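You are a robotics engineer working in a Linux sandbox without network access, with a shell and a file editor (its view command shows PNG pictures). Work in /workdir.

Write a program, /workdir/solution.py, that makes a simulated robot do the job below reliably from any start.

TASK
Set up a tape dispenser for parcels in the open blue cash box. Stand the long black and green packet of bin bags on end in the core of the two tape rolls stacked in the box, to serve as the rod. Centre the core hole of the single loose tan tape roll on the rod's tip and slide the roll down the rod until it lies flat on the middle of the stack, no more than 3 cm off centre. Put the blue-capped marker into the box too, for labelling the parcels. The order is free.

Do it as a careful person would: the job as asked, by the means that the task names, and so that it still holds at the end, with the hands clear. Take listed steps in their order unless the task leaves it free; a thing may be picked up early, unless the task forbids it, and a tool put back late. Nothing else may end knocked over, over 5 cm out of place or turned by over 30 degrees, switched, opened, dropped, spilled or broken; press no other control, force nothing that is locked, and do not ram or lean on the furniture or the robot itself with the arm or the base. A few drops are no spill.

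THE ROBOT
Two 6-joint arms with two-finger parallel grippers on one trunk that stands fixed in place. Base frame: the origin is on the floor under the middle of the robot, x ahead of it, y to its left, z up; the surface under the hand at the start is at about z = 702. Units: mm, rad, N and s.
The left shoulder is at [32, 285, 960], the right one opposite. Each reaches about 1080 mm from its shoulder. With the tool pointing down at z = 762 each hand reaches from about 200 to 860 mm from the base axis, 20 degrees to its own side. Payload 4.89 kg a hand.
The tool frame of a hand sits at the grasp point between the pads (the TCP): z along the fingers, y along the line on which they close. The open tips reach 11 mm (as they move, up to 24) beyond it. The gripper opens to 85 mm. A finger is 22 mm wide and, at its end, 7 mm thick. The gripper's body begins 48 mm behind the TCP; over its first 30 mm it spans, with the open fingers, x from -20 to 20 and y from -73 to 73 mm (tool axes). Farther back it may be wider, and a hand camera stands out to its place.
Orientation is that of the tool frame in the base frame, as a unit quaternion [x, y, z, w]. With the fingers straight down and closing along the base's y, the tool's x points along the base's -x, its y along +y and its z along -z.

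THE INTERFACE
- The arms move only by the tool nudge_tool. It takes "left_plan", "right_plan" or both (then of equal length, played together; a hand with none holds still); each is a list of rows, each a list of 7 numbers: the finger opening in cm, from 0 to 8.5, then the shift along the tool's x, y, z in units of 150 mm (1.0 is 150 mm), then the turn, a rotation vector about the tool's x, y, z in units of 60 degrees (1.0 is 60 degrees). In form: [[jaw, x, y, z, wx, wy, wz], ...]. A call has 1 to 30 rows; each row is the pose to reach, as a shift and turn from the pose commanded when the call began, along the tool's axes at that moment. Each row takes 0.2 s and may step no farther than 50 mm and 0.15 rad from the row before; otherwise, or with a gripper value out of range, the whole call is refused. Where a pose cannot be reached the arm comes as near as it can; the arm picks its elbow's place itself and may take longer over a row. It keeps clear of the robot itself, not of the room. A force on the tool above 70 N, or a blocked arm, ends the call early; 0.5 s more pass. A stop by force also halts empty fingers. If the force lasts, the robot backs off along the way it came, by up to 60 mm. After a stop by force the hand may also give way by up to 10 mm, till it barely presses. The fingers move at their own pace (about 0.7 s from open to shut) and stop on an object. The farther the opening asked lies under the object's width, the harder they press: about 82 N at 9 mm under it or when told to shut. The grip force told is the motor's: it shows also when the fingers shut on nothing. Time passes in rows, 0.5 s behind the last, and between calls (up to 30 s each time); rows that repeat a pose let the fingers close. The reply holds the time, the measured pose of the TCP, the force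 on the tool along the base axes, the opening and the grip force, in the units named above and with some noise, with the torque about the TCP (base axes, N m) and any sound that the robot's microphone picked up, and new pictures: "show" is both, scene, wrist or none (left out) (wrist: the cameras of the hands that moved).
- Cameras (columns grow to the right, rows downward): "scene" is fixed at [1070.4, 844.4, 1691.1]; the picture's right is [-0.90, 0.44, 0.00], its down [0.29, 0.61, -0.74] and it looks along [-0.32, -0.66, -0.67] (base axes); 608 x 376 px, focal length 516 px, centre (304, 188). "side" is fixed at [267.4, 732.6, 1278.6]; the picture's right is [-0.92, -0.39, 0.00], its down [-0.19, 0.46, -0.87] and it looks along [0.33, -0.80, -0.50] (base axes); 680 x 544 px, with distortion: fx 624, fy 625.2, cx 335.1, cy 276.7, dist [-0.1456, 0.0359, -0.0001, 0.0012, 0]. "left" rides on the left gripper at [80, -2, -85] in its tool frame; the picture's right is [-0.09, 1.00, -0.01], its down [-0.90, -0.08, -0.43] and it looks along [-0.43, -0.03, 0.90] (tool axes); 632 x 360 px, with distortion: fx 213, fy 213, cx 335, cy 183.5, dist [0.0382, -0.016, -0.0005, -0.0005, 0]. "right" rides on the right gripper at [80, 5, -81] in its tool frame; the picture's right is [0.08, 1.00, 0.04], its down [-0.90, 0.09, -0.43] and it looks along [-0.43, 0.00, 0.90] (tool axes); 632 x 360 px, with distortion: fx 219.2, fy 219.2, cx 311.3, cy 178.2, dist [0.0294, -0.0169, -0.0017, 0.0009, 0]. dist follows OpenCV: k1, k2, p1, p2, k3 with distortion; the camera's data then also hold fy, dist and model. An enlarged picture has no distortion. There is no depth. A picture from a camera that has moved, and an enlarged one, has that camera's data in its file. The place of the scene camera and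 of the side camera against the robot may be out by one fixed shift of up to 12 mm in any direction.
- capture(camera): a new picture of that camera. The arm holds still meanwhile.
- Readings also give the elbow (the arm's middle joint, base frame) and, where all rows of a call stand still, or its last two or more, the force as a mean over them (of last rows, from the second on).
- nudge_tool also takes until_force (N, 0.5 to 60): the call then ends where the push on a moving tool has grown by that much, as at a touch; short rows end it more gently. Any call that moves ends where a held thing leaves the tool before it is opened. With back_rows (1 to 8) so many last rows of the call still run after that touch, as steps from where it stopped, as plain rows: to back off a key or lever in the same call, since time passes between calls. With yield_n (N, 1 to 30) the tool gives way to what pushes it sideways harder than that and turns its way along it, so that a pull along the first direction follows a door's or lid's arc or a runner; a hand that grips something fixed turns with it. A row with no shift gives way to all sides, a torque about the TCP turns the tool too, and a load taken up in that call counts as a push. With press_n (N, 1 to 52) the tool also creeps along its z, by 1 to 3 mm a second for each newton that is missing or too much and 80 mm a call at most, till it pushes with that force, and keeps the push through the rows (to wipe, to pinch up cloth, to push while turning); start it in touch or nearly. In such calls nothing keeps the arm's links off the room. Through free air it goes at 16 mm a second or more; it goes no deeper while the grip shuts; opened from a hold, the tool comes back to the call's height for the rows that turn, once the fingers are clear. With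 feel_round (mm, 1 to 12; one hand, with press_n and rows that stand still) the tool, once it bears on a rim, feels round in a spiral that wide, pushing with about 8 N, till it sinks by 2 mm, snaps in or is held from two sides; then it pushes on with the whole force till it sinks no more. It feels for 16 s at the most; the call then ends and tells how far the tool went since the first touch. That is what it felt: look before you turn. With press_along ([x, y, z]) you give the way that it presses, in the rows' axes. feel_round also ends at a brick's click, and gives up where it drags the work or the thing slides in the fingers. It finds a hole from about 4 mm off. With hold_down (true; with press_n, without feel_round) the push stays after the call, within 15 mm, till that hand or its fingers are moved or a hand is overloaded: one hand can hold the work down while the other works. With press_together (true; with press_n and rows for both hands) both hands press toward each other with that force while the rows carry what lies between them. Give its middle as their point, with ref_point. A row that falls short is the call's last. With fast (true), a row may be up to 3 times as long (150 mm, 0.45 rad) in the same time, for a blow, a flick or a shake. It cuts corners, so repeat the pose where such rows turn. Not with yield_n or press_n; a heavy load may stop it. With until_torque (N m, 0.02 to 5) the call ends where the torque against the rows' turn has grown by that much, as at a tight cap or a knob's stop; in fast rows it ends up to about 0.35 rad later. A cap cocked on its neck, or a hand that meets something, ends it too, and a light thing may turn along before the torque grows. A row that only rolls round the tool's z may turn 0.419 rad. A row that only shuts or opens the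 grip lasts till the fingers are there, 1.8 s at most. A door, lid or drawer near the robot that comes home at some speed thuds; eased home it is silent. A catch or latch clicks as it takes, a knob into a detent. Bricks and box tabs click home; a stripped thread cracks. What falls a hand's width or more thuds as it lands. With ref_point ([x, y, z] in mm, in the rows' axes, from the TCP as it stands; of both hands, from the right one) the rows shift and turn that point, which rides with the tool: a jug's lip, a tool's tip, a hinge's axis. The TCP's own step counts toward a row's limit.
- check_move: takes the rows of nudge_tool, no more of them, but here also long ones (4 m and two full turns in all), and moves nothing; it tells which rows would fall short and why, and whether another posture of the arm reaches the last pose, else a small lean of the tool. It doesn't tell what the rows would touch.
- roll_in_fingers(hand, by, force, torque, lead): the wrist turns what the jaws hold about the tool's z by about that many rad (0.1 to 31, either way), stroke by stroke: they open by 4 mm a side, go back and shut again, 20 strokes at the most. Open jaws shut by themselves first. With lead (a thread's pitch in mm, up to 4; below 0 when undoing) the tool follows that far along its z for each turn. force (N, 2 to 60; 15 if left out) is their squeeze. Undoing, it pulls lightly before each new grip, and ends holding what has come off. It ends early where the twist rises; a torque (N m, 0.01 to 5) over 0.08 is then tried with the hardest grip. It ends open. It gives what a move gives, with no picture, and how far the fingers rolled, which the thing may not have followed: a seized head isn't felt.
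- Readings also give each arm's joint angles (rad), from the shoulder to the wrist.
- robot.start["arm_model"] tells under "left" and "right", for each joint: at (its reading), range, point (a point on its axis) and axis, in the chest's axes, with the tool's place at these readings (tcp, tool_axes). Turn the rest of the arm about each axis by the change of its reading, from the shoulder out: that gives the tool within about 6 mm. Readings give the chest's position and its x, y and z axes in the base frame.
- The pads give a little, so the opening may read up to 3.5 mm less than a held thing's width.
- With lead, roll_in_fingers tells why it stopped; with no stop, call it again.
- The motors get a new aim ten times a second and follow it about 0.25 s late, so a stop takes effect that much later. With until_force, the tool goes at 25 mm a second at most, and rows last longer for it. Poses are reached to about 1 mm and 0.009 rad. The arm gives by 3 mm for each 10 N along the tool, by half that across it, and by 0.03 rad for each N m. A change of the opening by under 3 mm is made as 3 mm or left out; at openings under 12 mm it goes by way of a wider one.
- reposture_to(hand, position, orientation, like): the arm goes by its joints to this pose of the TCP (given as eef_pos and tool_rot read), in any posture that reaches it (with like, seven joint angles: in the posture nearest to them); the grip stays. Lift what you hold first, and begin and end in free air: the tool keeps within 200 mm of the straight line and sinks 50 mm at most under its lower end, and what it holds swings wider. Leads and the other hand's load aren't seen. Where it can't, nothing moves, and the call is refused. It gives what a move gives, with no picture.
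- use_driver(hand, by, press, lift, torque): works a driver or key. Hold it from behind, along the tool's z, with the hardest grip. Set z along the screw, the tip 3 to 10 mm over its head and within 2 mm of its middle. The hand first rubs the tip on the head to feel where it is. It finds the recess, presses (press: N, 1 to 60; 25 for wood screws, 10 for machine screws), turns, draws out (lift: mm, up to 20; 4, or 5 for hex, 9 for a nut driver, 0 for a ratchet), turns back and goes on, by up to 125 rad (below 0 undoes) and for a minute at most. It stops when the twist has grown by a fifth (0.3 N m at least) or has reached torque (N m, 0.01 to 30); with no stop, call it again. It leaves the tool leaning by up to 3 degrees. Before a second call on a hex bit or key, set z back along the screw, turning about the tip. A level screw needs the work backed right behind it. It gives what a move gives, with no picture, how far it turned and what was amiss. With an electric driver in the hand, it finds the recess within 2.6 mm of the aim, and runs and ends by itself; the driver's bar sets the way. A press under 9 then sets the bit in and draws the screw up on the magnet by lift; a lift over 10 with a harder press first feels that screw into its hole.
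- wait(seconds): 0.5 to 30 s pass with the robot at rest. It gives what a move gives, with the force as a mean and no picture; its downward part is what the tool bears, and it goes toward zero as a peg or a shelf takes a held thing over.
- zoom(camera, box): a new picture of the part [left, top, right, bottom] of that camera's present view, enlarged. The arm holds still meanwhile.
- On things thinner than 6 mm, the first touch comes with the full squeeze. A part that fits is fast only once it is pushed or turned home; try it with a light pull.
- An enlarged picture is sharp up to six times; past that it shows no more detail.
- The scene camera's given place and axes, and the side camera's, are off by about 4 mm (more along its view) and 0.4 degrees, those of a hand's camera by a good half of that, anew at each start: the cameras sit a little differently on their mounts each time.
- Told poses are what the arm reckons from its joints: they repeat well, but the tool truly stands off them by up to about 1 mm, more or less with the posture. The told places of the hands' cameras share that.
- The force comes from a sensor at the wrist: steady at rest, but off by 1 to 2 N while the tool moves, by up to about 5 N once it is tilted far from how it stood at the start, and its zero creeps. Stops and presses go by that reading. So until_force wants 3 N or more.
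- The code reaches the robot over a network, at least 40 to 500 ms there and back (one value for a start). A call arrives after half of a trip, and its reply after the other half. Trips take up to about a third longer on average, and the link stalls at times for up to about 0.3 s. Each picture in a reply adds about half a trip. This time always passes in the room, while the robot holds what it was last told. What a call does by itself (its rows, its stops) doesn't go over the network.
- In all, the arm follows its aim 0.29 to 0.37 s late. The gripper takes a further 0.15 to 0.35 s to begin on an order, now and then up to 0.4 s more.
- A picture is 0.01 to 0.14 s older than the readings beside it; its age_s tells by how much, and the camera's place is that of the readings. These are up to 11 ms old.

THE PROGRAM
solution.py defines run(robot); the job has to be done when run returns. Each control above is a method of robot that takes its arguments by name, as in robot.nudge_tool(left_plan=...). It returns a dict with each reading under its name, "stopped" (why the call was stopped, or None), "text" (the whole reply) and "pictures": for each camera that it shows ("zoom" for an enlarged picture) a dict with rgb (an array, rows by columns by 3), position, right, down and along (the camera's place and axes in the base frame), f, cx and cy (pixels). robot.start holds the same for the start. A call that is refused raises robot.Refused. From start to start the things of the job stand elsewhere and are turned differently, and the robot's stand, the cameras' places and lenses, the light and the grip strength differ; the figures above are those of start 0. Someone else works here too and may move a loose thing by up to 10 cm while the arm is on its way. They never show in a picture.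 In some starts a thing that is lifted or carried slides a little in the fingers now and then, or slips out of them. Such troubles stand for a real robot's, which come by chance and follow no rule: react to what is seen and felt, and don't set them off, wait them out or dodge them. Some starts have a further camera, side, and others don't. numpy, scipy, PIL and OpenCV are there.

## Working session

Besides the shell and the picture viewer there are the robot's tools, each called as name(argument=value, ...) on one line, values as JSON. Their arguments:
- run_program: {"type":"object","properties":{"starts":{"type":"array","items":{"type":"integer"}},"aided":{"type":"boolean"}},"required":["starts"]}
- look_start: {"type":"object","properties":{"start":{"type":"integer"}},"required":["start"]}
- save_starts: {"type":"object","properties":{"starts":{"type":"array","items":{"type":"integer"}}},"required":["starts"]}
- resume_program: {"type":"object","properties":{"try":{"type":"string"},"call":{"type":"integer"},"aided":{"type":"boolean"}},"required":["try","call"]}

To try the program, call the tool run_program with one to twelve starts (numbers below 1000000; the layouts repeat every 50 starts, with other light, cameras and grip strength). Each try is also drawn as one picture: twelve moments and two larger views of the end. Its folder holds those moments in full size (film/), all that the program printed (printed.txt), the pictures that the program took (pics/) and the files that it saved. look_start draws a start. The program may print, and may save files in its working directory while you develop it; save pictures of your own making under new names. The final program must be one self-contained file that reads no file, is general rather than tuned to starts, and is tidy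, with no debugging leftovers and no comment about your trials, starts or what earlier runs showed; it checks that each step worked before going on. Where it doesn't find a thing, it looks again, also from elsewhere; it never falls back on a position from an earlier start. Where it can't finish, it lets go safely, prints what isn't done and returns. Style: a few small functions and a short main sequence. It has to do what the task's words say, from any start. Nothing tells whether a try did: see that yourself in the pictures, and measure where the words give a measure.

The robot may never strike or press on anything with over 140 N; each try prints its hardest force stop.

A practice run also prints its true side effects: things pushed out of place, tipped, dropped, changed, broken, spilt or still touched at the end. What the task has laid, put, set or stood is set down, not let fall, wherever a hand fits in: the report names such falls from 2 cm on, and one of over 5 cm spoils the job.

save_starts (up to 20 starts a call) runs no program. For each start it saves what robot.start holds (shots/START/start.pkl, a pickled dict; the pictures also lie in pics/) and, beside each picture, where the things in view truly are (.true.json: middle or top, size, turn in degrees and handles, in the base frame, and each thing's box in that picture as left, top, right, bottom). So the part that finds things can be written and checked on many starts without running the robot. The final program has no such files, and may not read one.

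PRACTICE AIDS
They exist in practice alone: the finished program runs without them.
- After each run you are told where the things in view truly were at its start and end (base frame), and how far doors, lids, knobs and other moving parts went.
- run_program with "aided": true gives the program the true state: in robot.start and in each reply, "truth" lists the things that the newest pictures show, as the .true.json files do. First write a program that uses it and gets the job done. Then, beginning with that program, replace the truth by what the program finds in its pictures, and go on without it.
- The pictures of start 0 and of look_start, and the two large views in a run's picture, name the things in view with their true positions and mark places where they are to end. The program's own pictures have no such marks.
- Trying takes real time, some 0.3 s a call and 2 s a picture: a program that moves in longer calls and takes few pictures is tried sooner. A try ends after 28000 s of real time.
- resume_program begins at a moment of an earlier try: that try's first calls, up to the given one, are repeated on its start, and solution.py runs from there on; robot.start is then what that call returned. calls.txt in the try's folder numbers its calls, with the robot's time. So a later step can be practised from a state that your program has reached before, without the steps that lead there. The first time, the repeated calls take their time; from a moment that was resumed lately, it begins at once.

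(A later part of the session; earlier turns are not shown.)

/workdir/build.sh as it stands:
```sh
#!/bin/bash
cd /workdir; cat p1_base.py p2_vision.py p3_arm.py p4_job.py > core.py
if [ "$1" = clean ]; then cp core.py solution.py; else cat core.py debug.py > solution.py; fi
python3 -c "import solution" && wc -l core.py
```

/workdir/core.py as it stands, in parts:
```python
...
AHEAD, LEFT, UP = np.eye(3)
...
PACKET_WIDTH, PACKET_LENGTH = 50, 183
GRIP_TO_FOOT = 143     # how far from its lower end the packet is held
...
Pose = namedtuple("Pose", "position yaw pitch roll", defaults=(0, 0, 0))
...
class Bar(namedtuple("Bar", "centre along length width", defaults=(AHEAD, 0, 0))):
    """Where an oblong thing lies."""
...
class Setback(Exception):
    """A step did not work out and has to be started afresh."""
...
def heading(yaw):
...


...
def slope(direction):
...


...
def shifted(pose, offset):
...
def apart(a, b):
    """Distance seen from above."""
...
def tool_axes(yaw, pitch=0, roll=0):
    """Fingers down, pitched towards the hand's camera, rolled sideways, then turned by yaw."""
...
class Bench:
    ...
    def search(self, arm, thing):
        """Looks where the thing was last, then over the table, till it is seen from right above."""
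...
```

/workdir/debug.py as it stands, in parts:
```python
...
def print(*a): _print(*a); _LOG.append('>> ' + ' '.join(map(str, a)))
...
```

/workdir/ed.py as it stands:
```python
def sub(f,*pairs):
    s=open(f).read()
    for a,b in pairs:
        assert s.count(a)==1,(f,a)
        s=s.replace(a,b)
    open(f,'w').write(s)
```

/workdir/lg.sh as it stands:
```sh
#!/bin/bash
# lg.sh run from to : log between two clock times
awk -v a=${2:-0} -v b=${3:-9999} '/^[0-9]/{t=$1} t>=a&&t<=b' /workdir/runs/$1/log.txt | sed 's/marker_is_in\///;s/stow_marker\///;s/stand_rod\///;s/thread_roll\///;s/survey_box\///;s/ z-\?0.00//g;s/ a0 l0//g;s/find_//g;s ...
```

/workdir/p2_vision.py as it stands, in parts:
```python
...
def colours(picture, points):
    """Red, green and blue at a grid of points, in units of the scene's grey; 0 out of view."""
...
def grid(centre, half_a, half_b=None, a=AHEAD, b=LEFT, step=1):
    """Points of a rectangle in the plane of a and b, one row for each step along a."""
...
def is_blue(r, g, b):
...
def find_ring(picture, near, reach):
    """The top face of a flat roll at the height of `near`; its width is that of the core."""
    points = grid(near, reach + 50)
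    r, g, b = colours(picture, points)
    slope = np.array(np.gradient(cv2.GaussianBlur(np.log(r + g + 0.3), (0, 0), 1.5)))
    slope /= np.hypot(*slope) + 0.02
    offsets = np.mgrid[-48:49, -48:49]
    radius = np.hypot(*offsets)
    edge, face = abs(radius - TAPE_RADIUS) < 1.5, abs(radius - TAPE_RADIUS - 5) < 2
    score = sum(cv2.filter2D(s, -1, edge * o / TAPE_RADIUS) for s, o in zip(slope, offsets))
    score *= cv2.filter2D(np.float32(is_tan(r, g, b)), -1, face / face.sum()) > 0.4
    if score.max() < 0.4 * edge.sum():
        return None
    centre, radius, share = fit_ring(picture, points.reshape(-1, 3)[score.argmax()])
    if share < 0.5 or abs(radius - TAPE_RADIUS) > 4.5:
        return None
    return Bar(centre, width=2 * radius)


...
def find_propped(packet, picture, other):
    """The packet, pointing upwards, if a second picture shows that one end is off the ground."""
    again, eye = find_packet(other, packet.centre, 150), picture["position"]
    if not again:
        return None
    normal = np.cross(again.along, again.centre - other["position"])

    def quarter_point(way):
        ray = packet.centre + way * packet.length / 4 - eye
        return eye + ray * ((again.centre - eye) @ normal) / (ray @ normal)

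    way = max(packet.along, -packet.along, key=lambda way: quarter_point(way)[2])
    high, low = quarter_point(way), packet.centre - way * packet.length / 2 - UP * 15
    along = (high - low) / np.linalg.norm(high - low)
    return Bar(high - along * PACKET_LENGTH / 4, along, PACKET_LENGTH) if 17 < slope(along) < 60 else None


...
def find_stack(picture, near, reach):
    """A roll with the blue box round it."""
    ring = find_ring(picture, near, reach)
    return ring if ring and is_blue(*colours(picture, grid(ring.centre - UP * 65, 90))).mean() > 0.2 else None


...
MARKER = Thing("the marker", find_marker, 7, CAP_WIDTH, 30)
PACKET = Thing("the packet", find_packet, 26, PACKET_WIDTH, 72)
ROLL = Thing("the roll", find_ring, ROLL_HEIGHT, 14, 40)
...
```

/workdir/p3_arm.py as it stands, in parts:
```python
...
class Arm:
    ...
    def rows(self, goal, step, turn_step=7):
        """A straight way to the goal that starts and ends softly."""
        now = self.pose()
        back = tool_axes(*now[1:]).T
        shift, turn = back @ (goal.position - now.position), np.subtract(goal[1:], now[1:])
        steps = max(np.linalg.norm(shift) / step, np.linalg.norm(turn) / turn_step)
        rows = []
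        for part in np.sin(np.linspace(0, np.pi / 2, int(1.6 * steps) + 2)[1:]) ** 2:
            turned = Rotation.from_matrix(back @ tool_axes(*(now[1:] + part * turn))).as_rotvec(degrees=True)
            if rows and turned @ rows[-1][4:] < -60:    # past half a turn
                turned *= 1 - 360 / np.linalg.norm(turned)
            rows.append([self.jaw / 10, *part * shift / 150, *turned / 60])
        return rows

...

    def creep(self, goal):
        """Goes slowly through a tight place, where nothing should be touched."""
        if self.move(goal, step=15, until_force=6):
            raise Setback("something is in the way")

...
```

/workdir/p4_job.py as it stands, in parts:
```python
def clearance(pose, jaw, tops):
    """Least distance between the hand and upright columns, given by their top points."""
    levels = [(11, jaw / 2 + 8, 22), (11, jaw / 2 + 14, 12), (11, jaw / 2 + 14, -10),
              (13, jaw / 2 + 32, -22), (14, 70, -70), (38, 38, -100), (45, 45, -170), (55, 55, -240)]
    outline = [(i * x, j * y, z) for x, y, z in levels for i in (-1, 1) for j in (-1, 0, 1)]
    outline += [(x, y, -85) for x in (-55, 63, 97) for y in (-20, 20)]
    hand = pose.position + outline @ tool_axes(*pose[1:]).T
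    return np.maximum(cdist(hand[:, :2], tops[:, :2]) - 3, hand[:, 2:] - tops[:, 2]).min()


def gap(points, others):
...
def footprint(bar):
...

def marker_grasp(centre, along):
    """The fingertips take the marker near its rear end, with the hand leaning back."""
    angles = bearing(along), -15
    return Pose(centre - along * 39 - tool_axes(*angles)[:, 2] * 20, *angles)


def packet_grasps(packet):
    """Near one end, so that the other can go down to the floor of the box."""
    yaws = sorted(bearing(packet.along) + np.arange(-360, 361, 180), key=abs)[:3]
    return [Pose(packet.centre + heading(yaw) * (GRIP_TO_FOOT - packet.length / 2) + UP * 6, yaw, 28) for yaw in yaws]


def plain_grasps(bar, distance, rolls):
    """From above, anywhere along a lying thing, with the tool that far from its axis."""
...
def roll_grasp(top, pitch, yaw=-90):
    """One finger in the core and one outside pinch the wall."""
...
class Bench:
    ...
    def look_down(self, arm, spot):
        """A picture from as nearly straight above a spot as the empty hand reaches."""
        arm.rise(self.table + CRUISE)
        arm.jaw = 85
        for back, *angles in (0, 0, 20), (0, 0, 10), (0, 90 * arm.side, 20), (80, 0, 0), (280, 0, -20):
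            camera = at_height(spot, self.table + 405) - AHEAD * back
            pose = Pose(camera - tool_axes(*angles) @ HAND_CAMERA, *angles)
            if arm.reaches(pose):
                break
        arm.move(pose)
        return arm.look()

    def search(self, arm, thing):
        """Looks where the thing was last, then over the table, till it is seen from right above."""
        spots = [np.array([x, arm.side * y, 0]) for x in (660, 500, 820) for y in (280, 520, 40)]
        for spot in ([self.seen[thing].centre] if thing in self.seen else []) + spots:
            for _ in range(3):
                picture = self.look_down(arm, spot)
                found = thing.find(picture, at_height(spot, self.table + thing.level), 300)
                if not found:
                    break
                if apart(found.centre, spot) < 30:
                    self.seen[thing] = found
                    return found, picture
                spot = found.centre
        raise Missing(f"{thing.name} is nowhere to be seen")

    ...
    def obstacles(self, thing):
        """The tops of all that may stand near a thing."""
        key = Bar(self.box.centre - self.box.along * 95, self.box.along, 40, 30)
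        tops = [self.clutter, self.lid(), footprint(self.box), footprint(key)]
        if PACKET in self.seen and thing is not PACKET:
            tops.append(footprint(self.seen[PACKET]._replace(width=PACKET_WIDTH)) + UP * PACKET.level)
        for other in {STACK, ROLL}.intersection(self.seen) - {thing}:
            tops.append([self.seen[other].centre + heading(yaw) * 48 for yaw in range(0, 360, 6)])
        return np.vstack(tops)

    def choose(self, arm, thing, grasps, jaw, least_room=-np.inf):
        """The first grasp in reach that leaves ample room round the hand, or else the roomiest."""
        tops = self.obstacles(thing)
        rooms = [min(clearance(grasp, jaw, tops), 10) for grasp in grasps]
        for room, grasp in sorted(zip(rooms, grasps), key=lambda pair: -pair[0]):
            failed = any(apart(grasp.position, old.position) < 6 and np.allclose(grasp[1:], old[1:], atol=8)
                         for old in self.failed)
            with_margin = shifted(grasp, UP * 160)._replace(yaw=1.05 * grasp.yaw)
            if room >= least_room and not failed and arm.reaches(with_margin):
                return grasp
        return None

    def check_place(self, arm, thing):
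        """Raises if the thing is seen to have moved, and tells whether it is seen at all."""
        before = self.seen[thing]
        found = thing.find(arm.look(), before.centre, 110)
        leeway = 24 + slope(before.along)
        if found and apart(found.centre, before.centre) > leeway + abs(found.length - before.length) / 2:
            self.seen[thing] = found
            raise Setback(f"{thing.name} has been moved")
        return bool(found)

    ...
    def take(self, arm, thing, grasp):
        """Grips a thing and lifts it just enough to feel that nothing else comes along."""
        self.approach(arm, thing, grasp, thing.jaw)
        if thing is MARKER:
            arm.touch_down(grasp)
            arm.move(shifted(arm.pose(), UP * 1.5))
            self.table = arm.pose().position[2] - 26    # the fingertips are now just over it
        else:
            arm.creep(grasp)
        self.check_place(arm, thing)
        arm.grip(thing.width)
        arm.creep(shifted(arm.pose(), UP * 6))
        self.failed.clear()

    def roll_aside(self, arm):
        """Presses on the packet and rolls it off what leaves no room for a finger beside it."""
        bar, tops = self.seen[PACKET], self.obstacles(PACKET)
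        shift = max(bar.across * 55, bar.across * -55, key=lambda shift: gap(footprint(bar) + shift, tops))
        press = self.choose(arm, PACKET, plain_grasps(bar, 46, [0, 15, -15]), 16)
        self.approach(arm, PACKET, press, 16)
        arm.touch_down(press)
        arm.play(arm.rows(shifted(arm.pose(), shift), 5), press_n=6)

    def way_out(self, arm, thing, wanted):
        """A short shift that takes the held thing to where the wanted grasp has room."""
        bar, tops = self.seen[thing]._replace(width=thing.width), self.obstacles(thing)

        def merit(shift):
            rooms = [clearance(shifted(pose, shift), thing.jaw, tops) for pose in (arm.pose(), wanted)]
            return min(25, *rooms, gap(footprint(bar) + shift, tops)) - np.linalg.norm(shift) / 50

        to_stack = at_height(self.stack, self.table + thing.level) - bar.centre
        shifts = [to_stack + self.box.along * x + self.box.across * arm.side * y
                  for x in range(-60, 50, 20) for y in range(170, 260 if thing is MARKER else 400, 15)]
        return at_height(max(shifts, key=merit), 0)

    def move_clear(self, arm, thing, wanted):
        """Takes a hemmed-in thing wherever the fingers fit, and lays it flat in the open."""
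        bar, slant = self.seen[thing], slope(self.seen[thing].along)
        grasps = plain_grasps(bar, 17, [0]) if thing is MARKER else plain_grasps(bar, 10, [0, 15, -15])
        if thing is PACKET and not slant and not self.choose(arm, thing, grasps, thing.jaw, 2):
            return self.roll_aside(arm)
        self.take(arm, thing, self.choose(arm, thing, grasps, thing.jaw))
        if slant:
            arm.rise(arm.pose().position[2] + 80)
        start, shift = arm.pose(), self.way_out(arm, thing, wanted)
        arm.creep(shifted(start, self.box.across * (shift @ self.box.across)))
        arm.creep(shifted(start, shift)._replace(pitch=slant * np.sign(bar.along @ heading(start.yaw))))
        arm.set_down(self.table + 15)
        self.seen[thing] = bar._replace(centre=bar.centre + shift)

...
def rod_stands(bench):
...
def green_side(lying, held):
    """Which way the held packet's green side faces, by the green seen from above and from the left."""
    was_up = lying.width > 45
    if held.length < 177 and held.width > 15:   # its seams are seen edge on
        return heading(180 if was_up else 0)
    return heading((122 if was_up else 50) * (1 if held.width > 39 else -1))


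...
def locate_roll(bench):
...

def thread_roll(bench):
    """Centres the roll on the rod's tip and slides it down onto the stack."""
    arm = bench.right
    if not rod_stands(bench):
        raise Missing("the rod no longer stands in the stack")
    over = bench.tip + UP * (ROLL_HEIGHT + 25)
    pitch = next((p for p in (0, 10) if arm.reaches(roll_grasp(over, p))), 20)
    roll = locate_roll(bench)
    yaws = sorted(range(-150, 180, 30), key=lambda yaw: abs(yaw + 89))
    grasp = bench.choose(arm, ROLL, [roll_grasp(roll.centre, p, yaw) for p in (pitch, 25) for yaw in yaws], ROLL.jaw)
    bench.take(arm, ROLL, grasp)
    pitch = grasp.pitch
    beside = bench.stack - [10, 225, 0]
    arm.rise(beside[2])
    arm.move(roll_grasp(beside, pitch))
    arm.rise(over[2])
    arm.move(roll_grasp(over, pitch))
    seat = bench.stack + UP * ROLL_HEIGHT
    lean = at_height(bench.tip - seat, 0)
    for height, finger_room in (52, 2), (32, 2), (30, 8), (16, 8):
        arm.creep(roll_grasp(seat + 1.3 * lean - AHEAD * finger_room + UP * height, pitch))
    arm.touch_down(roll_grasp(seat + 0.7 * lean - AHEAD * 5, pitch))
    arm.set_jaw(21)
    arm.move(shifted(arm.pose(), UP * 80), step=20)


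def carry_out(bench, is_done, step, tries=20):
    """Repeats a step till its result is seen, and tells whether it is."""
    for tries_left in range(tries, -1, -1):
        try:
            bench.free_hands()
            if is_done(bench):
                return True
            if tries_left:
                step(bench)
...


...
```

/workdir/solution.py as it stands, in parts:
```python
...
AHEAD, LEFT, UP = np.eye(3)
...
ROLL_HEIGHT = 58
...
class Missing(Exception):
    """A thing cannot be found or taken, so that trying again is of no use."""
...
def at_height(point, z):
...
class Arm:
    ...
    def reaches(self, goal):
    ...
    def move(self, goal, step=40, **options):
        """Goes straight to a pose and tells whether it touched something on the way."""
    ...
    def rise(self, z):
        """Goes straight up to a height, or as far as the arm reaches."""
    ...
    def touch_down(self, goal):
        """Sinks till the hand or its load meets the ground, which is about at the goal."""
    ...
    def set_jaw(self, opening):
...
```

```bash
cd /workdir && python3 - <<'E'
from ed import sub
sub('p2_vision.py',
('''    return Bar(high - along * PACKET_LENGTH / 4, along, PACKET_LENGTH) if 17 < slope(along) < 60 else None''',
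'''    propped = Bar(high - along * PACKET_LENGTH / 4, along, PACKET_LENGTH)
    return propped if 17 < slope(along) < 60 else None'''),
('''    return ring if ring and is_blue(*colours(picture, grid(ring.centre - UP * 65, 90))).mean() > 0.2 else None''',
'''    if ring and is_blue(*colours(picture, grid(ring.centre - UP * 65, 90))).mean() > 0.2:
        return ring
    return None'''),
('''    slope = np.array(np.gradient(cv2.GaussianBlur(np.log(r + g + 0.3), (0, 0), 1.5)))
    slope /= np.hypot(*slope) + 0.02
''','''    rise = np.array(np.gradient(cv2.GaussianBlur(np.log(r + g + 0.3), (0, 0), 1.5)))
    rise /= np.hypot(*rise) + 0.02
'''),('zip(slope, offsets)','zip(rise, offsets)'))
sub('p3_arm.py',
('''            turned = Rotation.from_matrix(back @ tool_axes(*(now[1:] + part * turn))).as_rotvec(degrees=True)''',
'''            axes = back @ tool_axes(*(now[1:] + part * turn))
            turned = Rotation.from_matrix(axes).as_rotvec(degrees=True)'''))
sub('p4_job.py',
('''              (13, jaw / 2 + 32, -22), (14, 70, -70), (38, 38, -100), (45, 45, -170), (55, 55, -240)]''',
'''              (13, jaw / 2 + 32, -22), (14, 70, -70),
              (38, 38, -100), (45, 45, -170), (55, 55, -240)]'''),
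('''    return [Pose(packet.centre + heading(yaw) * (GRIP_TO_FOOT - packet.length / 2) + UP * 6, yaw, 28) for yaw in yaws]''',
'''    offset = GRIP_TO_FOOT - packet.length / 2
    return [Pose(packet.centre + heading(yaw) * offset + UP * 6, yaw, 28) for yaw in yaws]'''),
('''        for back, *angles in (0, 0, 20), (0, 0, 10), (0, 90 * arm.side, 20), (80, 0, 0), (280, 0, -20):''',
'''        views = (0, 0, 20), (0, 0, 10), (0, 90 * arm.side, 20), (80, 0, 0), (280, 0, -20)
        for back, *angles in views:'''),
('''            tops.append(footprint(self.seen[PACKET]._replace(width=PACKET_WIDTH)) + UP * PACKET.level)''',
'''            packet = self.seen[PACKET]._replace(width=PACKET_WIDTH)
            tops.append(footprint(packet) + UP * PACKET.level)'''),
('''            failed = any(apart(grasp.position, old.position) < 6 and np.allclose(grasp[1:], old[1:], atol=8)
                         for old in self.failed)''','''            failed = any(alike(grasp, old) for old in self.failed)'''),
('''def marker_grasp(centre, along):''','''def alike(pose, other):
    return apart(pose.position, other.position) < 6 and np.allclose(pose[1:], other[1:], atol=8)


def marker_grasp(centre, along):'''),
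('''        leeway = 24 + slope(before.along)
        if found and apart(found.centre, before.centre) > leeway + abs(found.length - before.length) / 2:
            self.seen[thing] = found
            raise Setback(f"{thing.name} has been moved")
        return bool(found)''','''        if not found:
            return False
        leeway = 24 + slope(before.along) + abs(found.length - before.length) / 2
        if apart(found.centre, before.centre) > leeway:
            self.seen[thing] = found
            raise Setback(f"{thing.name} has been moved")
        return True'''),
('''        shift = max(bar.across * 55, bar.across * -55, key=lambda shift: gap(footprint(bar) + shift, tops))''',
'''        shifts = bar.across * 55, bar.across * -55
        shift = max(shifts, key=lambda shift: gap(footprint(bar) + shift, tops))'''),
('''            rooms = [clearance(shifted(pose, shift), thing.jaw, tops) for pose in (arm.pose(), wanted)]''',
'''            rooms = [clearance(shifted(pose, shift), thing.jaw, tops)
                     for pose in (arm.pose(), wanted)]'''),
('''        shifts = [to_stack + self.box.along * x + self.box.across * arm.side * y
                  for x in range(-60, 50, 20) for y in range(170, 260 if thing is MARKER else 400, 15)]''',
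'''        farthest = 260 if thing is MARKER else 400
        shifts = [to_stack + self.box.along * x + self.box.across * arm.side * y
                  for x in range(-60, 50, 20) for y in range(170, farthest, 15)]'''),
('''        grasps = plain_grasps(bar, 17, [0]) if thing is MARKER else plain_grasps(bar, 10, [0, 15, -15])''',
'''        distance, rolls = (17, [0]) if thing is MARKER else (10, [0, 15, -15])
        grasps = plain_grasps(bar, distance, rolls)'''),
('''        arm.creep(shifted(start, shift)._replace(pitch=slant * np.sign(bar.along @ heading(start.yaw))))''',
'''        flat = start._replace(pitch=slant * np.sign(bar.along @ heading(start.yaw)))
        arm.creep(shifted(flat, shift))'''),
('''"""Which way the held packet's green side faces, by the green seen from above and from the left."""''',
'''"""Which way the held packet's green side faces, by how much green showed in two views."""'''),
('''    grasp = bench.choose(arm, ROLL, [roll_grasp(roll.centre, p, yaw) for p in (pitch, 25) for yaw in yaws], ROLL.jaw)''',
'''    grasps = [roll_grasp(roll.centre, p, yaw) for p in (pitch, 25) for yaw in yaws]
    grasp = bench.choose(arm, ROLL, grasps, ROLL.jaw)'''),
('tries=20','tries=25'))
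s=open('p4_job.py').read()
a=s.index('def thread_roll'); b=s.index('def carry_out')
print(s[a:b])
E
```

```text
def thread_roll(bench):
    """Centres the roll on the rod's tip and slides it down onto the stack."""
    arm = bench.right
    if not rod_stands(bench):
        raise Missing("the rod no longer stands in the stack")
    over = bench.tip + UP * (ROLL_HEIGHT + 25)
    pitch = next((p for p in (0, 10) if arm.reaches(roll_grasp(over, p))), 20)
    roll = locate_roll(bench)
    yaws = sorted(range(-150, 180, 30), key=lambda yaw: abs(yaw + 89))
    grasps = [roll_grasp(roll.centre, p, yaw) for p in (pitch, 25) for yaw in yaws]
    grasp = bench.choose(arm, ROLL, grasps, ROLL.jaw)
    bench.take(arm, ROLL, grasp)
    pitch = grasp.pitch
    beside = bench.stack - [10, 225, 0]
    arm.rise(beside[2])
    arm.move(roll_grasp(beside, pitch))
    arm.rise(over[2])
    arm.move(roll_grasp(over, pitch))
    seat = bench.stack + UP * ROLL_HEIGHT
    lean = at_height(bench.tip - seat, 0)
    for height, finger_room in (52, 2), (32, 2), (30, 8), (16, 8):
        arm.creep(roll_grasp(seat + 1.3 * lean - AHEAD * finger_room + UP * height, pitch))
    arm.touch_down(roll_grasp(seat + 0.7 * lean - AHEAD * 5, pitch))
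    arm.set_jaw(21)
    arm.move(shifted(arm.pose(), UP * 80), step=20)
```

```bash
cd /workdir && python3 - <<'E'
s=open('p4_job.py').read()
a=s.index('def thread_roll'); b=s.index('def carry_out')
new='''def fetch_roll(bench):
    """Takes the roll, centres it over the rod's tip and tells the pitch at which it is held."""
    arm = bench.right
    beside, over = bench.stack - [10, 225, 0], bench.tip + UP * (ROLL_HEIGHT + 25)
    pitch = next((pitch for pitch in (0, 10) if arm.reaches(roll_grasp(over, pitch))), 20)
    roll = locate_roll(bench)
    yaws = sorted(range(-150, 180, 30), key=lambda yaw: abs(yaw + 89))
    grasps = [roll_grasp(roll.centre, pitch, yaw) for pitch in (pitch, 25) for yaw in yaws]
    grasp = bench.choose(arm, ROLL, grasps, ROLL.jaw)
    bench.take(arm, ROLL, grasp)
    for place in beside, over:
        arm.rise(place[2])
        arm.move(roll_grasp(place, grasp.pitch))
    return grasp.pitch


def thread_roll(bench):
    """Slides the roll down the leaning rod, leaving room for the finger in its core."""
    if not rod_stands(bench):
        raise Missing("the rod no longer stands in the stack")
    arm, pitch = bench.right, fetch_roll(bench)
    seat = bench.stack + UP * ROLL_HEIGHT
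    lean = at_height(bench.tip - seat, 0)
    for height, finger_room in (52, 2), (32, 2), (30, 8), (16, 8):
        arm.creep(roll_grasp(seat + 1.3 * lean - AHEAD * finger_room + UP * height, pitch))
    arm.touch_down(roll_grasp(seat + 0.7 * lean - AHEAD * 5, pitch))
    arm.set_jaw(21)
    arm.move(shifted(arm.pose(), UP * 80), step=20)


'''
new=new.replace('''    pitch = next((pitch for pitch in (0, 10) if arm.reaches(roll_grasp(over, pitch))), 20)''','''    least = next((pitch for pitch in (0, 10) if arm.reaches(roll_grasp(over, pitch))), 20)''').replace('for pitch in (pitch, 25)','for pitch in (least, 25)')
open('p4_job.py','w').write(s[:a]+new+s[b:])
E
./build.sh clean; awk 'length>100' solution.py; grep -n -i -e truth -e 'open(' -e pickle solution.py
```

```text
858 core.py
```

run_program(starts=[119,126,128])

```text
start 119: the program ran to its end; ended at 237 s after 157 calls; force stops 0; side effects: none; picture: runs/036_start119/film.png
truly, at the start (base frame, mm): roll of bin bags middle [741.0, -51.0, 717.0], turned 160.0 degrees; cash box middle [675.0, 209.0, 718.0], turned -83.0 degrees; spare roll of tape middle [702.0, -217.0, 721.0], turned -28.0 degrees; spare roll of tape middle [684.0, 210.0, 781.0], turned 97.0 degrees; marker pen middle [652.0, 381.0, 698.0], turned -40.0 degrees; stapler arm middle [595.0, 508.0, 732.0], turned to -0.0 degrees (shut 0.0, open 9.0); marker's cap middle [609.0, 415.0, 699.0], turned -40.0 degrees; cash box's lid middle [798.0, 224.0, 819.0], turned to 105.0 degrees (shut 0.0, open 105.0); stapler middle [595.0, 507.0, 707.0], turned 130.0 degrees; cash box's key middle [599.0, 193.0, 723.0], turned to -0.0 degrees (shut 0.0, open 90.0); roll of packing tape middle [683.0, 210.0, 723.0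], turned 97.0 degrees
truly, at the end (base frame, mm): roll of bin bags middle [694.0, 205.0, 786.0], turned 177.0 degrees; cash box middle [675.0, 209.0, 718.0], turned -83.0 degrees; spare roll of tape middle [693.0, 208.0, 839.0], turned -26.0 degrees; spare roll of tape middle [687.0, 209.0, 781.0], turned 97.0 degrees; marker pen middle [671.0, 274.0, 701.0], turned 96.0 degrees; cash box's lid middle [798.0, 224.0, 819.0], turned to 105.0 degrees (shut 0.0, open 105.0); roll of packing tape middle [684.0, 210.0, 723.0], turned 97.0 degrees; cash box's key middle [599.0, 193.0, 723.0], turned to -0.0 degrees (shut 0.0, open 90.0); marker's cap middle [617.0, 267.0, 701.0], turned 96.0 degrees; stapler arm middle [595.0, 508.0, 732.0], turned to -0.0 degrees (shut 0.0, open 9.0)
truly, parts that move: stapler arm turns from 0 (shut) to 9 (open) degrees: -0 at the start, -0 to -0 on the way, -0 at the end; cash box's lid turns from 0 (shut) to 105 (open) degrees: 105 at the start, 105 to 105 on the way, 105 at the end; cash box's key turns from 0 (shut) to 90 (open) degrees: -0 at the start, -0 to -0 on the way, -0 at the end
Setback: the marker had to be brought into the open first

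start 126: the program ran to its end; ended at 645 s after 392 calls; force stops 0; side effects: none; picture: runs/036_start126/film.png
truly, at the start (base frame, mm): roll of bin bags middle [788.0, -71.0, 735.0], turned -92.0 degrees; cash box middle [666.0, 76.0, 737.0], turned -93.0 degrees; spare roll of tape middle [682.0, -531.0, 738.0], turned -80.0 degrees; spare roll of tape middle [675.0, 75.0, 799.0], turned 87.0 degrees; marker pen middle [671.0, 248.0, 716.0], turned -48.0 degrees; cash box's lid middle [794.0, 69.0, 841.0], turned to 105.0 degrees (shut 0.0, open 105.0); roll of packing tape middle [675.0, 75.0, 741.0], turned 87.0 degrees; cash box's key middle [586.0, 73.0, 741.0], turned to -0.0 degrees (shut 0.0, open 90.0); marker's cap middle [634.0, 290.0, 717.0], turned -48.0 degrees; stapler arm middle [635.0, 372.0, 753.0], turned to -0.0 degrees (shut 0.0, open 9.0); stapler middle [636.0, 373.0, 726.0], turned -157.0 degrees
truly, at the end (base frame, mm): roll of bin bags middle [674.0, 80.0, 806.0], turned 178.0 degrees; cash box middle [654.0, 81.0, 737.0], turned -97.0 degrees; spare roll of tape middle [672.0, 78.0, 857.0], turned -78.0 degrees; spare roll of tape middle [667.0, 79.0, 799.0], turned 83.0 degrees; marker pen middle [669.0, 142.0, 719.0], turned -98.0 degrees; cash box's lid middle [781.0, 65.0, 841.0], turned to 105.0 degrees (shut 0.0, open 105.0); roll of packing tape middle [663.0, 80.0, 741.0], turned 83.0 degrees; cash box's key middle [574.0, 85.0, 741.0], turned to -0.0 degrees (shut 0.0, open 90.0); marker's cap middle [614.0, 150.0, 719.0], turned -97.0 degrees; stapler arm middle [635.0, 372.0, 753.0], turned to -0.0 degrees (shut 0.0, open 9.0); stapler middle [636.0, 373.0, 726.0], turned -157.0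 degrees
truly, parts that move: cash box's lid turns from 0 (shut) to 105 (open) degrees: 105 at the start, 105 to 105 on the way, 105 at the end; cash box's key turns from 0 (shut) to 90 (open) degrees: -0 at the start, -0 to -0 on the way, -0 at the end; stapler arm turns from 0 (shut) to 9 (open) degrees: -0 at the start, -0 to -0 on the way, -0 at the end
Setback: something is in the way
Setback: something is in the way
Setback: something is in the way
Setback: the packet had to be brought into the open first
Setback: something is in the way
Setback: something is in the way
Setback: the packet had to be brought into the open first
Setback: the packet had to be brought into the open first
Setback: the packet has been moved

start 128: the program ran to its end; ended at 218 s after 130 calls; force stops 0; side effects: none; picture: runs/036_start128/film.png
truly, at the start (base frame, mm): roll of bin bags middle [728.0, -79.0, 731.0], turned 149.0 degrees; cash box middle [647.0, 168.0, 733.0], turned -85.0 degrees; spare roll of tape middle [679.0, -459.0, 734.0], turned 116.0 degrees; spare roll of tape middle [656.0, 169.0, 795.0], turned 95.0 degrees; marker pen middle [635.0, 349.0, 712.0], turned -41.0 degrees; cash box's lid middle [775.0, 179.0, 838.0], turned to 105.0 degrees (shut 0.0, open 105.0); marker's cap middle [592.0, 386.0, 712.0], turned -41.0 degrees; stapler arm middle [593.0, 499.0, 747.0], turned to -0.0 degrees (shut 0.0, open 9.0); roll of packing tape middle [655.0, 169.0, 737.0], turned 95.0 degrees; cash box's key middle [567.0, 155.0, 737.0], turned to -0.0 degrees (shut 0.0, open 90.0); stapler middle [595.0, 500.0, 721.0], turned -164.0 degrees
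truly, at the end (base frame, mm): roll of bin bags middle [665.0, 165.0, 803.0], turned 178.0 degrees; cash box middle [647.0, 168.0, 733.0], turned -85.0 degrees; spare roll of tape middle [663.0, 162.0, 853.0], turned 118.0 degrees; spare roll of tape middle [659.0, 168.0, 795.0], turned 94.0 degrees; marker pen middle [648.0, 234.0, 715.0], turned 93.0 degrees; cash box's lid middle [775.0, 179.0, 838.0], turned to 105.0 degrees (shut 0.0, open 105.0); roll of packing tape middle [655.0, 169.0, 737.0], turned 95.0 degrees; cash box's key middle [567.0, 155.0, 737.0], turned to -0.0 degrees (shut 0.0, open 90.0); marker's cap middle [592.0, 230.0, 715.0], turned 93.0 degrees; stapler arm middle [593.0, 499.0, 747.0], turned to -0.0 degrees (shut 0.0, open 9.0)
truly, parts that move: cash box's lid turns from 0 (shut) to 105 (open) degrees: 105 at the start, 105 to 105 on the way, 105 at the end; stapler arm turns from 0 (shut) to 9 (open) degrees: -0 at the start, -0 to -0 on the way, -0 at the end; cash box's key turns from 0 (shut) to 90 (open) degrees: -0 at the start, -0 to -0 on the way, -0 at the end
```

```bash
cd /workdir && cp core.py core_036.py && ./build.sh
```

```text
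858 core.py
```

run_program(starts=[126], aided=true)

```text
start 126: the program ran to its end; ended at 375 s after 237 calls; force stops 0; side effects: none; picture: runs/037_start126/film.png
truly, at the start (base frame, mm): roll of bin bags middle [788.0, -71.0, 735.0], turned -92.0 degrees; cash box middle [666.0, 76.0, 737.0], turned -93.0 degrees; spare roll of tape middle [682.0, -531.0, 738.0], turned -80.0 degrees; spare roll of tape middle [675.0, 75.0, 799.0], turned 87.0 degrees; marker pen middle [671.0, 248.0, 716.0], turned -48.0 degrees; cash box's lid middle [794.0, 69.0, 841.0], turned to 105.0 degrees (shut 0.0, open 105.0); roll of packing tape middle [675.0, 75.0, 741.0], turned 87.0 degrees; cash box's key middle [586.0, 73.0, 741.0], turned to -0.0 degrees (shut 0.0, open 90.0); marker's cap middle [634.0, 290.0, 717.0], turned -48.0 degrees; stapler arm middle [635.0, 372.0, 753.0], turned to -0.0 degrees (shut 0.0, open 9.0); stapler middle [636.0, 373.0, 726.0], turned -157.0 degrees
truly, at the end (base frame, mm): roll of bin bags middle [685.0, 76.0, 806.0], turned -177.0 degrees; cash box middle [666.0, 76.0, 737.0], turned -93.0 degrees; spare roll of tape middle [682.0, 76.0, 857.0], turned -79.0 degrees; spare roll of tape middle [678.0, 75.0, 799.0], turned 87.0 degrees; marker pen middle [676.0, 137.0, 719.0], turned -93.0 degrees; cash box's lid middle [794.0, 69.0, 841.0], turned to 105.0 degrees (shut 0.0, open 105.0); roll of packing tape middle [675.0, 75.0, 741.0], turned 87.0 degrees; cash box's key middle [586.0, 73.0, 741.0], turned to -0.0 degrees (shut 0.0, open 90.0); marker's cap middle [620.0, 141.0, 719.0], turned -93.0 degrees; stapler arm middle [635.0, 372.0, 753.0], turned to -0.0 degrees (shut 0.0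, open 9.0); stapler middle [636.0, 373.0, 726.0], turned -157.0 degrees; striped scarf middle [1052.0, -317.0, 855.0], its own corners [[892.0, -313.0, 829.0], [979.0, -175.0, 819.0], [979.0, -173.0, 835.0], [887.0, -312.0, 850.0]], 26% lying open
truly, parts that move: cash box's lid turns from 0 (shut) to 105 (open) degrees: 105 at the start, 105 to 105 on the way, 105 at the end; cash box's key turns from 0 (shut) to 90 (open) degrees: -0 at the start, -0 to -0 on the way, -0 at the end; stapler arm turns from 0 (shut) to 9 (open) degrees: -0 at the start, -0 to -0 on the way, -0 at the end
Setback: something is in the way
Setback: something is in the way
Setback: the packet had to be brought into the open first
```

View /workdir/runs/036_start126/film.png

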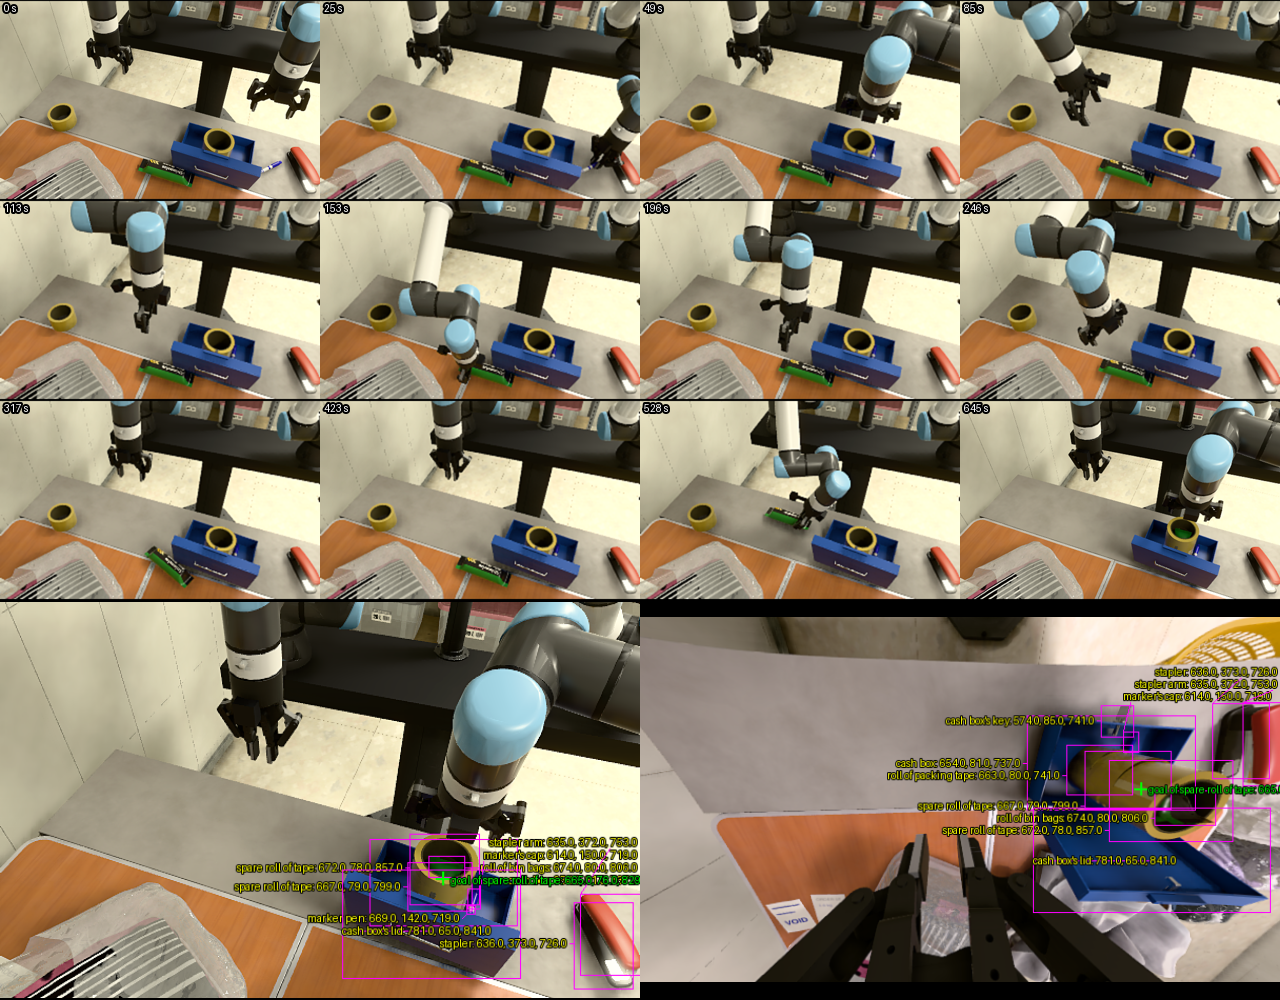

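```bash
cd /workdir && W=175 ./lg.sh 037_start126 80 215 | grep -e TOUCH -e ">>" -e "packet \[" -e "creep" -e "approach " | sed 's/fetch_packet\/pick\///' | head -42
```

```text
  shot 16  | packet [786.6,-89.8,736.0] a89 l151 w13.2
  shot 17  | packet [786.3,-100.0,736.0] a89 l130 w13.4
93.7 r move_clear/take/approach [786,-129,917] y56 p4 o85.2 g0 F[0,0,1] 
95.9 r move_clear/take/approach [786,-128,896] y89 p0 o85.2 g0 F[0,0,1] 
  shot 18  | packet [783.2,-74.1,736.0] a89 l183 w11.6
97.7 r move_clear/take/approach [786,-127,821] y89 p-0 o85.2 g0 F[-1,1,0] 
  shot 19  | packet [783.4,-74.1,736.0] a89 l183 w11.1
103.2 r move_clear/take/creep [786,-127,746] y89 p-0 o72.4 g0 F[0,0,0] 
  shot 20  | packet [783.5,-90.6,736.0] a88 l152 w9.3
106.2 r move_clear/take/creep [786,-127,748] y89 p0 o49.6 g66 F[0,0,-3] TOUCH
>> Setback: something is in the way
108.4 r free_hands/put_back/set_down [786,-127,746] y90 p-0 o49.6 g66 F[-1,-1,0] TOUCH
  shot 22  | packet [786.0,-105.0,736.0] a90 l120 w13.8
  shot 23  | packet [786.0,-97.3,736.0] a89 l136 w13.3
143.7 r move_clear/take/approach [787,-133,917] y56 p4 r12 o85.2 g0 F[-1,0,1] 
146.0 r move_clear/take/approach [788,-128,896] y89 p0 r15 o85.2 g0 F[-1,0,0] 
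  shot 24  | packet [782.8,-73.6,736.0] a89 l185 w13.1
147.4 r move_clear/take/approach [788,-128,821] y89 p0 r15 o85.2 g0 F[-1,0,1] 
  shot 25  | packet [783.1,-73.6,736.0] a89 l185 w13.7
152.8 r move_clear/take/creep [789,-128,746] y89 p-0 r15 o72.4 g0 F[-1,0,1] 
  shot 26  | packet [781.9,-90.7,736.0] a91 l152 w13.5
155.8 r move_clear/take/creep [788,-128,746] y89 p-0 r15 o49.2 g66 F[-1,0,-1] TOUCH
>> Setback: something is in the way
157.8 r free_hands/put_back/set_down [788,-128,746] y89 p-1 r15 o49.2 g66 F[-1,0,0] TOUCH
  shot 28  | packet [785.7,-105.8,736.0] a90 l119 w13.9
  shot 29  | packet [785.7,-97.0,736.0] a89 l138 w13.1
193.8 r move_clear/take/approach [783,-133,917] y56 p3 r-12 o85.2 g0 F[0,0,0] 
196.1 r move_clear/take/approach [783,-129,896] y89 p-0 r-15 o85.2 g0 F[-1,0,0] 
  shot 30  | packet [782.8,-74.7,736.0] a89 l182 w9.9
197.5 r move_clear/take/approach [783,-129,820] y89 p-0 r-15 o85.2 g0 F[-1,0,0] 
  shot 31  | packet [783.7,-75.6,736.0] a89 l182 w8.8
202.9 r move_clear/take/creep [783,-129,746] y90 p-0 r-15 o72.0 g0 F[0,0,0] 
  shot 32  | packet [785.1,-105.9,736.0] a86 l121 w4.9
205.9 r move_clear/take/creep [783,-129,749] y90 p1 r-15 o49.2 g66 F[0,0,-6] 
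211.6 r move_clear/creep [777,-231,751] y90 p0 r-15 o49.2 g66 F[-1,0,-4] 
```

```bash
cd /workdir && python3 - <<'E'
import glob,re,collections
A=collections.Counter();B=collections.Counter()
fz=lambda l:int(re.search(r'F\[.*, (\S+)\]',l).group(1))
for f in sorted(glob.glob('runs/02*_start*/log.txt')+glob.glob('runs/03*_start*/log.txt')):
    L=[l for l in open(f).read().split('\n') if l[:1].isdigit()]
    for i,l in enumerate(L[:-1]):
        if 'grip/set_jaw' in l and 'take/creep' in L[i+1] and 'packet' in l:
            A[fz(L[i-1])-fz(L[i+1])]+=1;B[fz(l)-fz(L[i+1])]+=1
            if 'TOUCH' in L[i+1]: print(f[5:17],fz(L[i-1]),fz(l),fz(L[i+1]))
print(sorted(A.items()));print(sorted(B.items()))
E
grep -n -A2 "grip/set_jaw" runs/017_start5/log.txt | tail -12 | cut -c1-170
```

```text
022_start28/ 1 1 6
037_start126 0 1 -3
037_start126 1 1 -1
[(-5, 1), (1, 17), (2, 71), (3, 69), (4, 34), (5, 7), (6, 1), (7, 1)]
[(-5, 1), (1, 5), (2, 53), (3, 58), (4, 47), (5, 26), (6, 5), (7, 5), (12, 1)]
186:418.3 r stand_rod/fetch_packet/pick/move_clear/take/grip/set_jaw [592, -124, 731] y170 p-0 r-0 o72.9 g0 F[0, 0, 1] 
187->> Setback: the fingers missed
188-422.2 r free_hands/rise [592, -124, 980] y170 p-0 r-0 o72.9 g0 F[0, 0, 0] 
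--
203:467.1 r stand_rod/fetch_packet/pick/move_clear/take/grip/set_jaw [610, -129, 734] y-9 p-0 r13 o58.9 g68 F[1, 3, 8] 
204:469.5 r stand_rod/fetch_packet/pick/move_clear/take/grip/set_jaw [610, -129, 735] y-9 p-0 r11 o72.9 g0 F[0, 0, 0] 
205->> Setback: the fingers missed
206-473.4 r free_hands/rise [609, -129, 976] y-9 p-0 r11 o72.9 g0 F[0, 0, 0] 
--
220:511.2 r stand_rod/fetch_packet/pick/move_clear/take/grip/set_jaw [590, -125, 732] y-9 p0 r0 o55.1 g68 F[-2, -1, 2] 
221-514.0 r stand_rod/fetch_packet/pick/move_clear [589, -125, 811] y-9 p2 r-4 o55.9 g68 F[0, 0, -15] 
222-515.8 r stand_rod/fetch_packet/pick/move_clear [544, -201, 810] y-9 p0 r0 o56.4 g68 F[0, 0, -16] 
```

```bash
cd /workdir && python3 - <<'E'
from ed import sub
sub('p3_arm.py',('def creep(self, goal):','def creep(self, goal, force=6):'),('step=15, until_force=6','step=15, until_force=force'))
sub('p4_job.py',('arm.creep(shifted(arm.pose(), UP * 6))','arm.creep(shifted(arm.pose(), UP * 6), force=9)'))
E
./build.sh
```

```text
858 core.py
```

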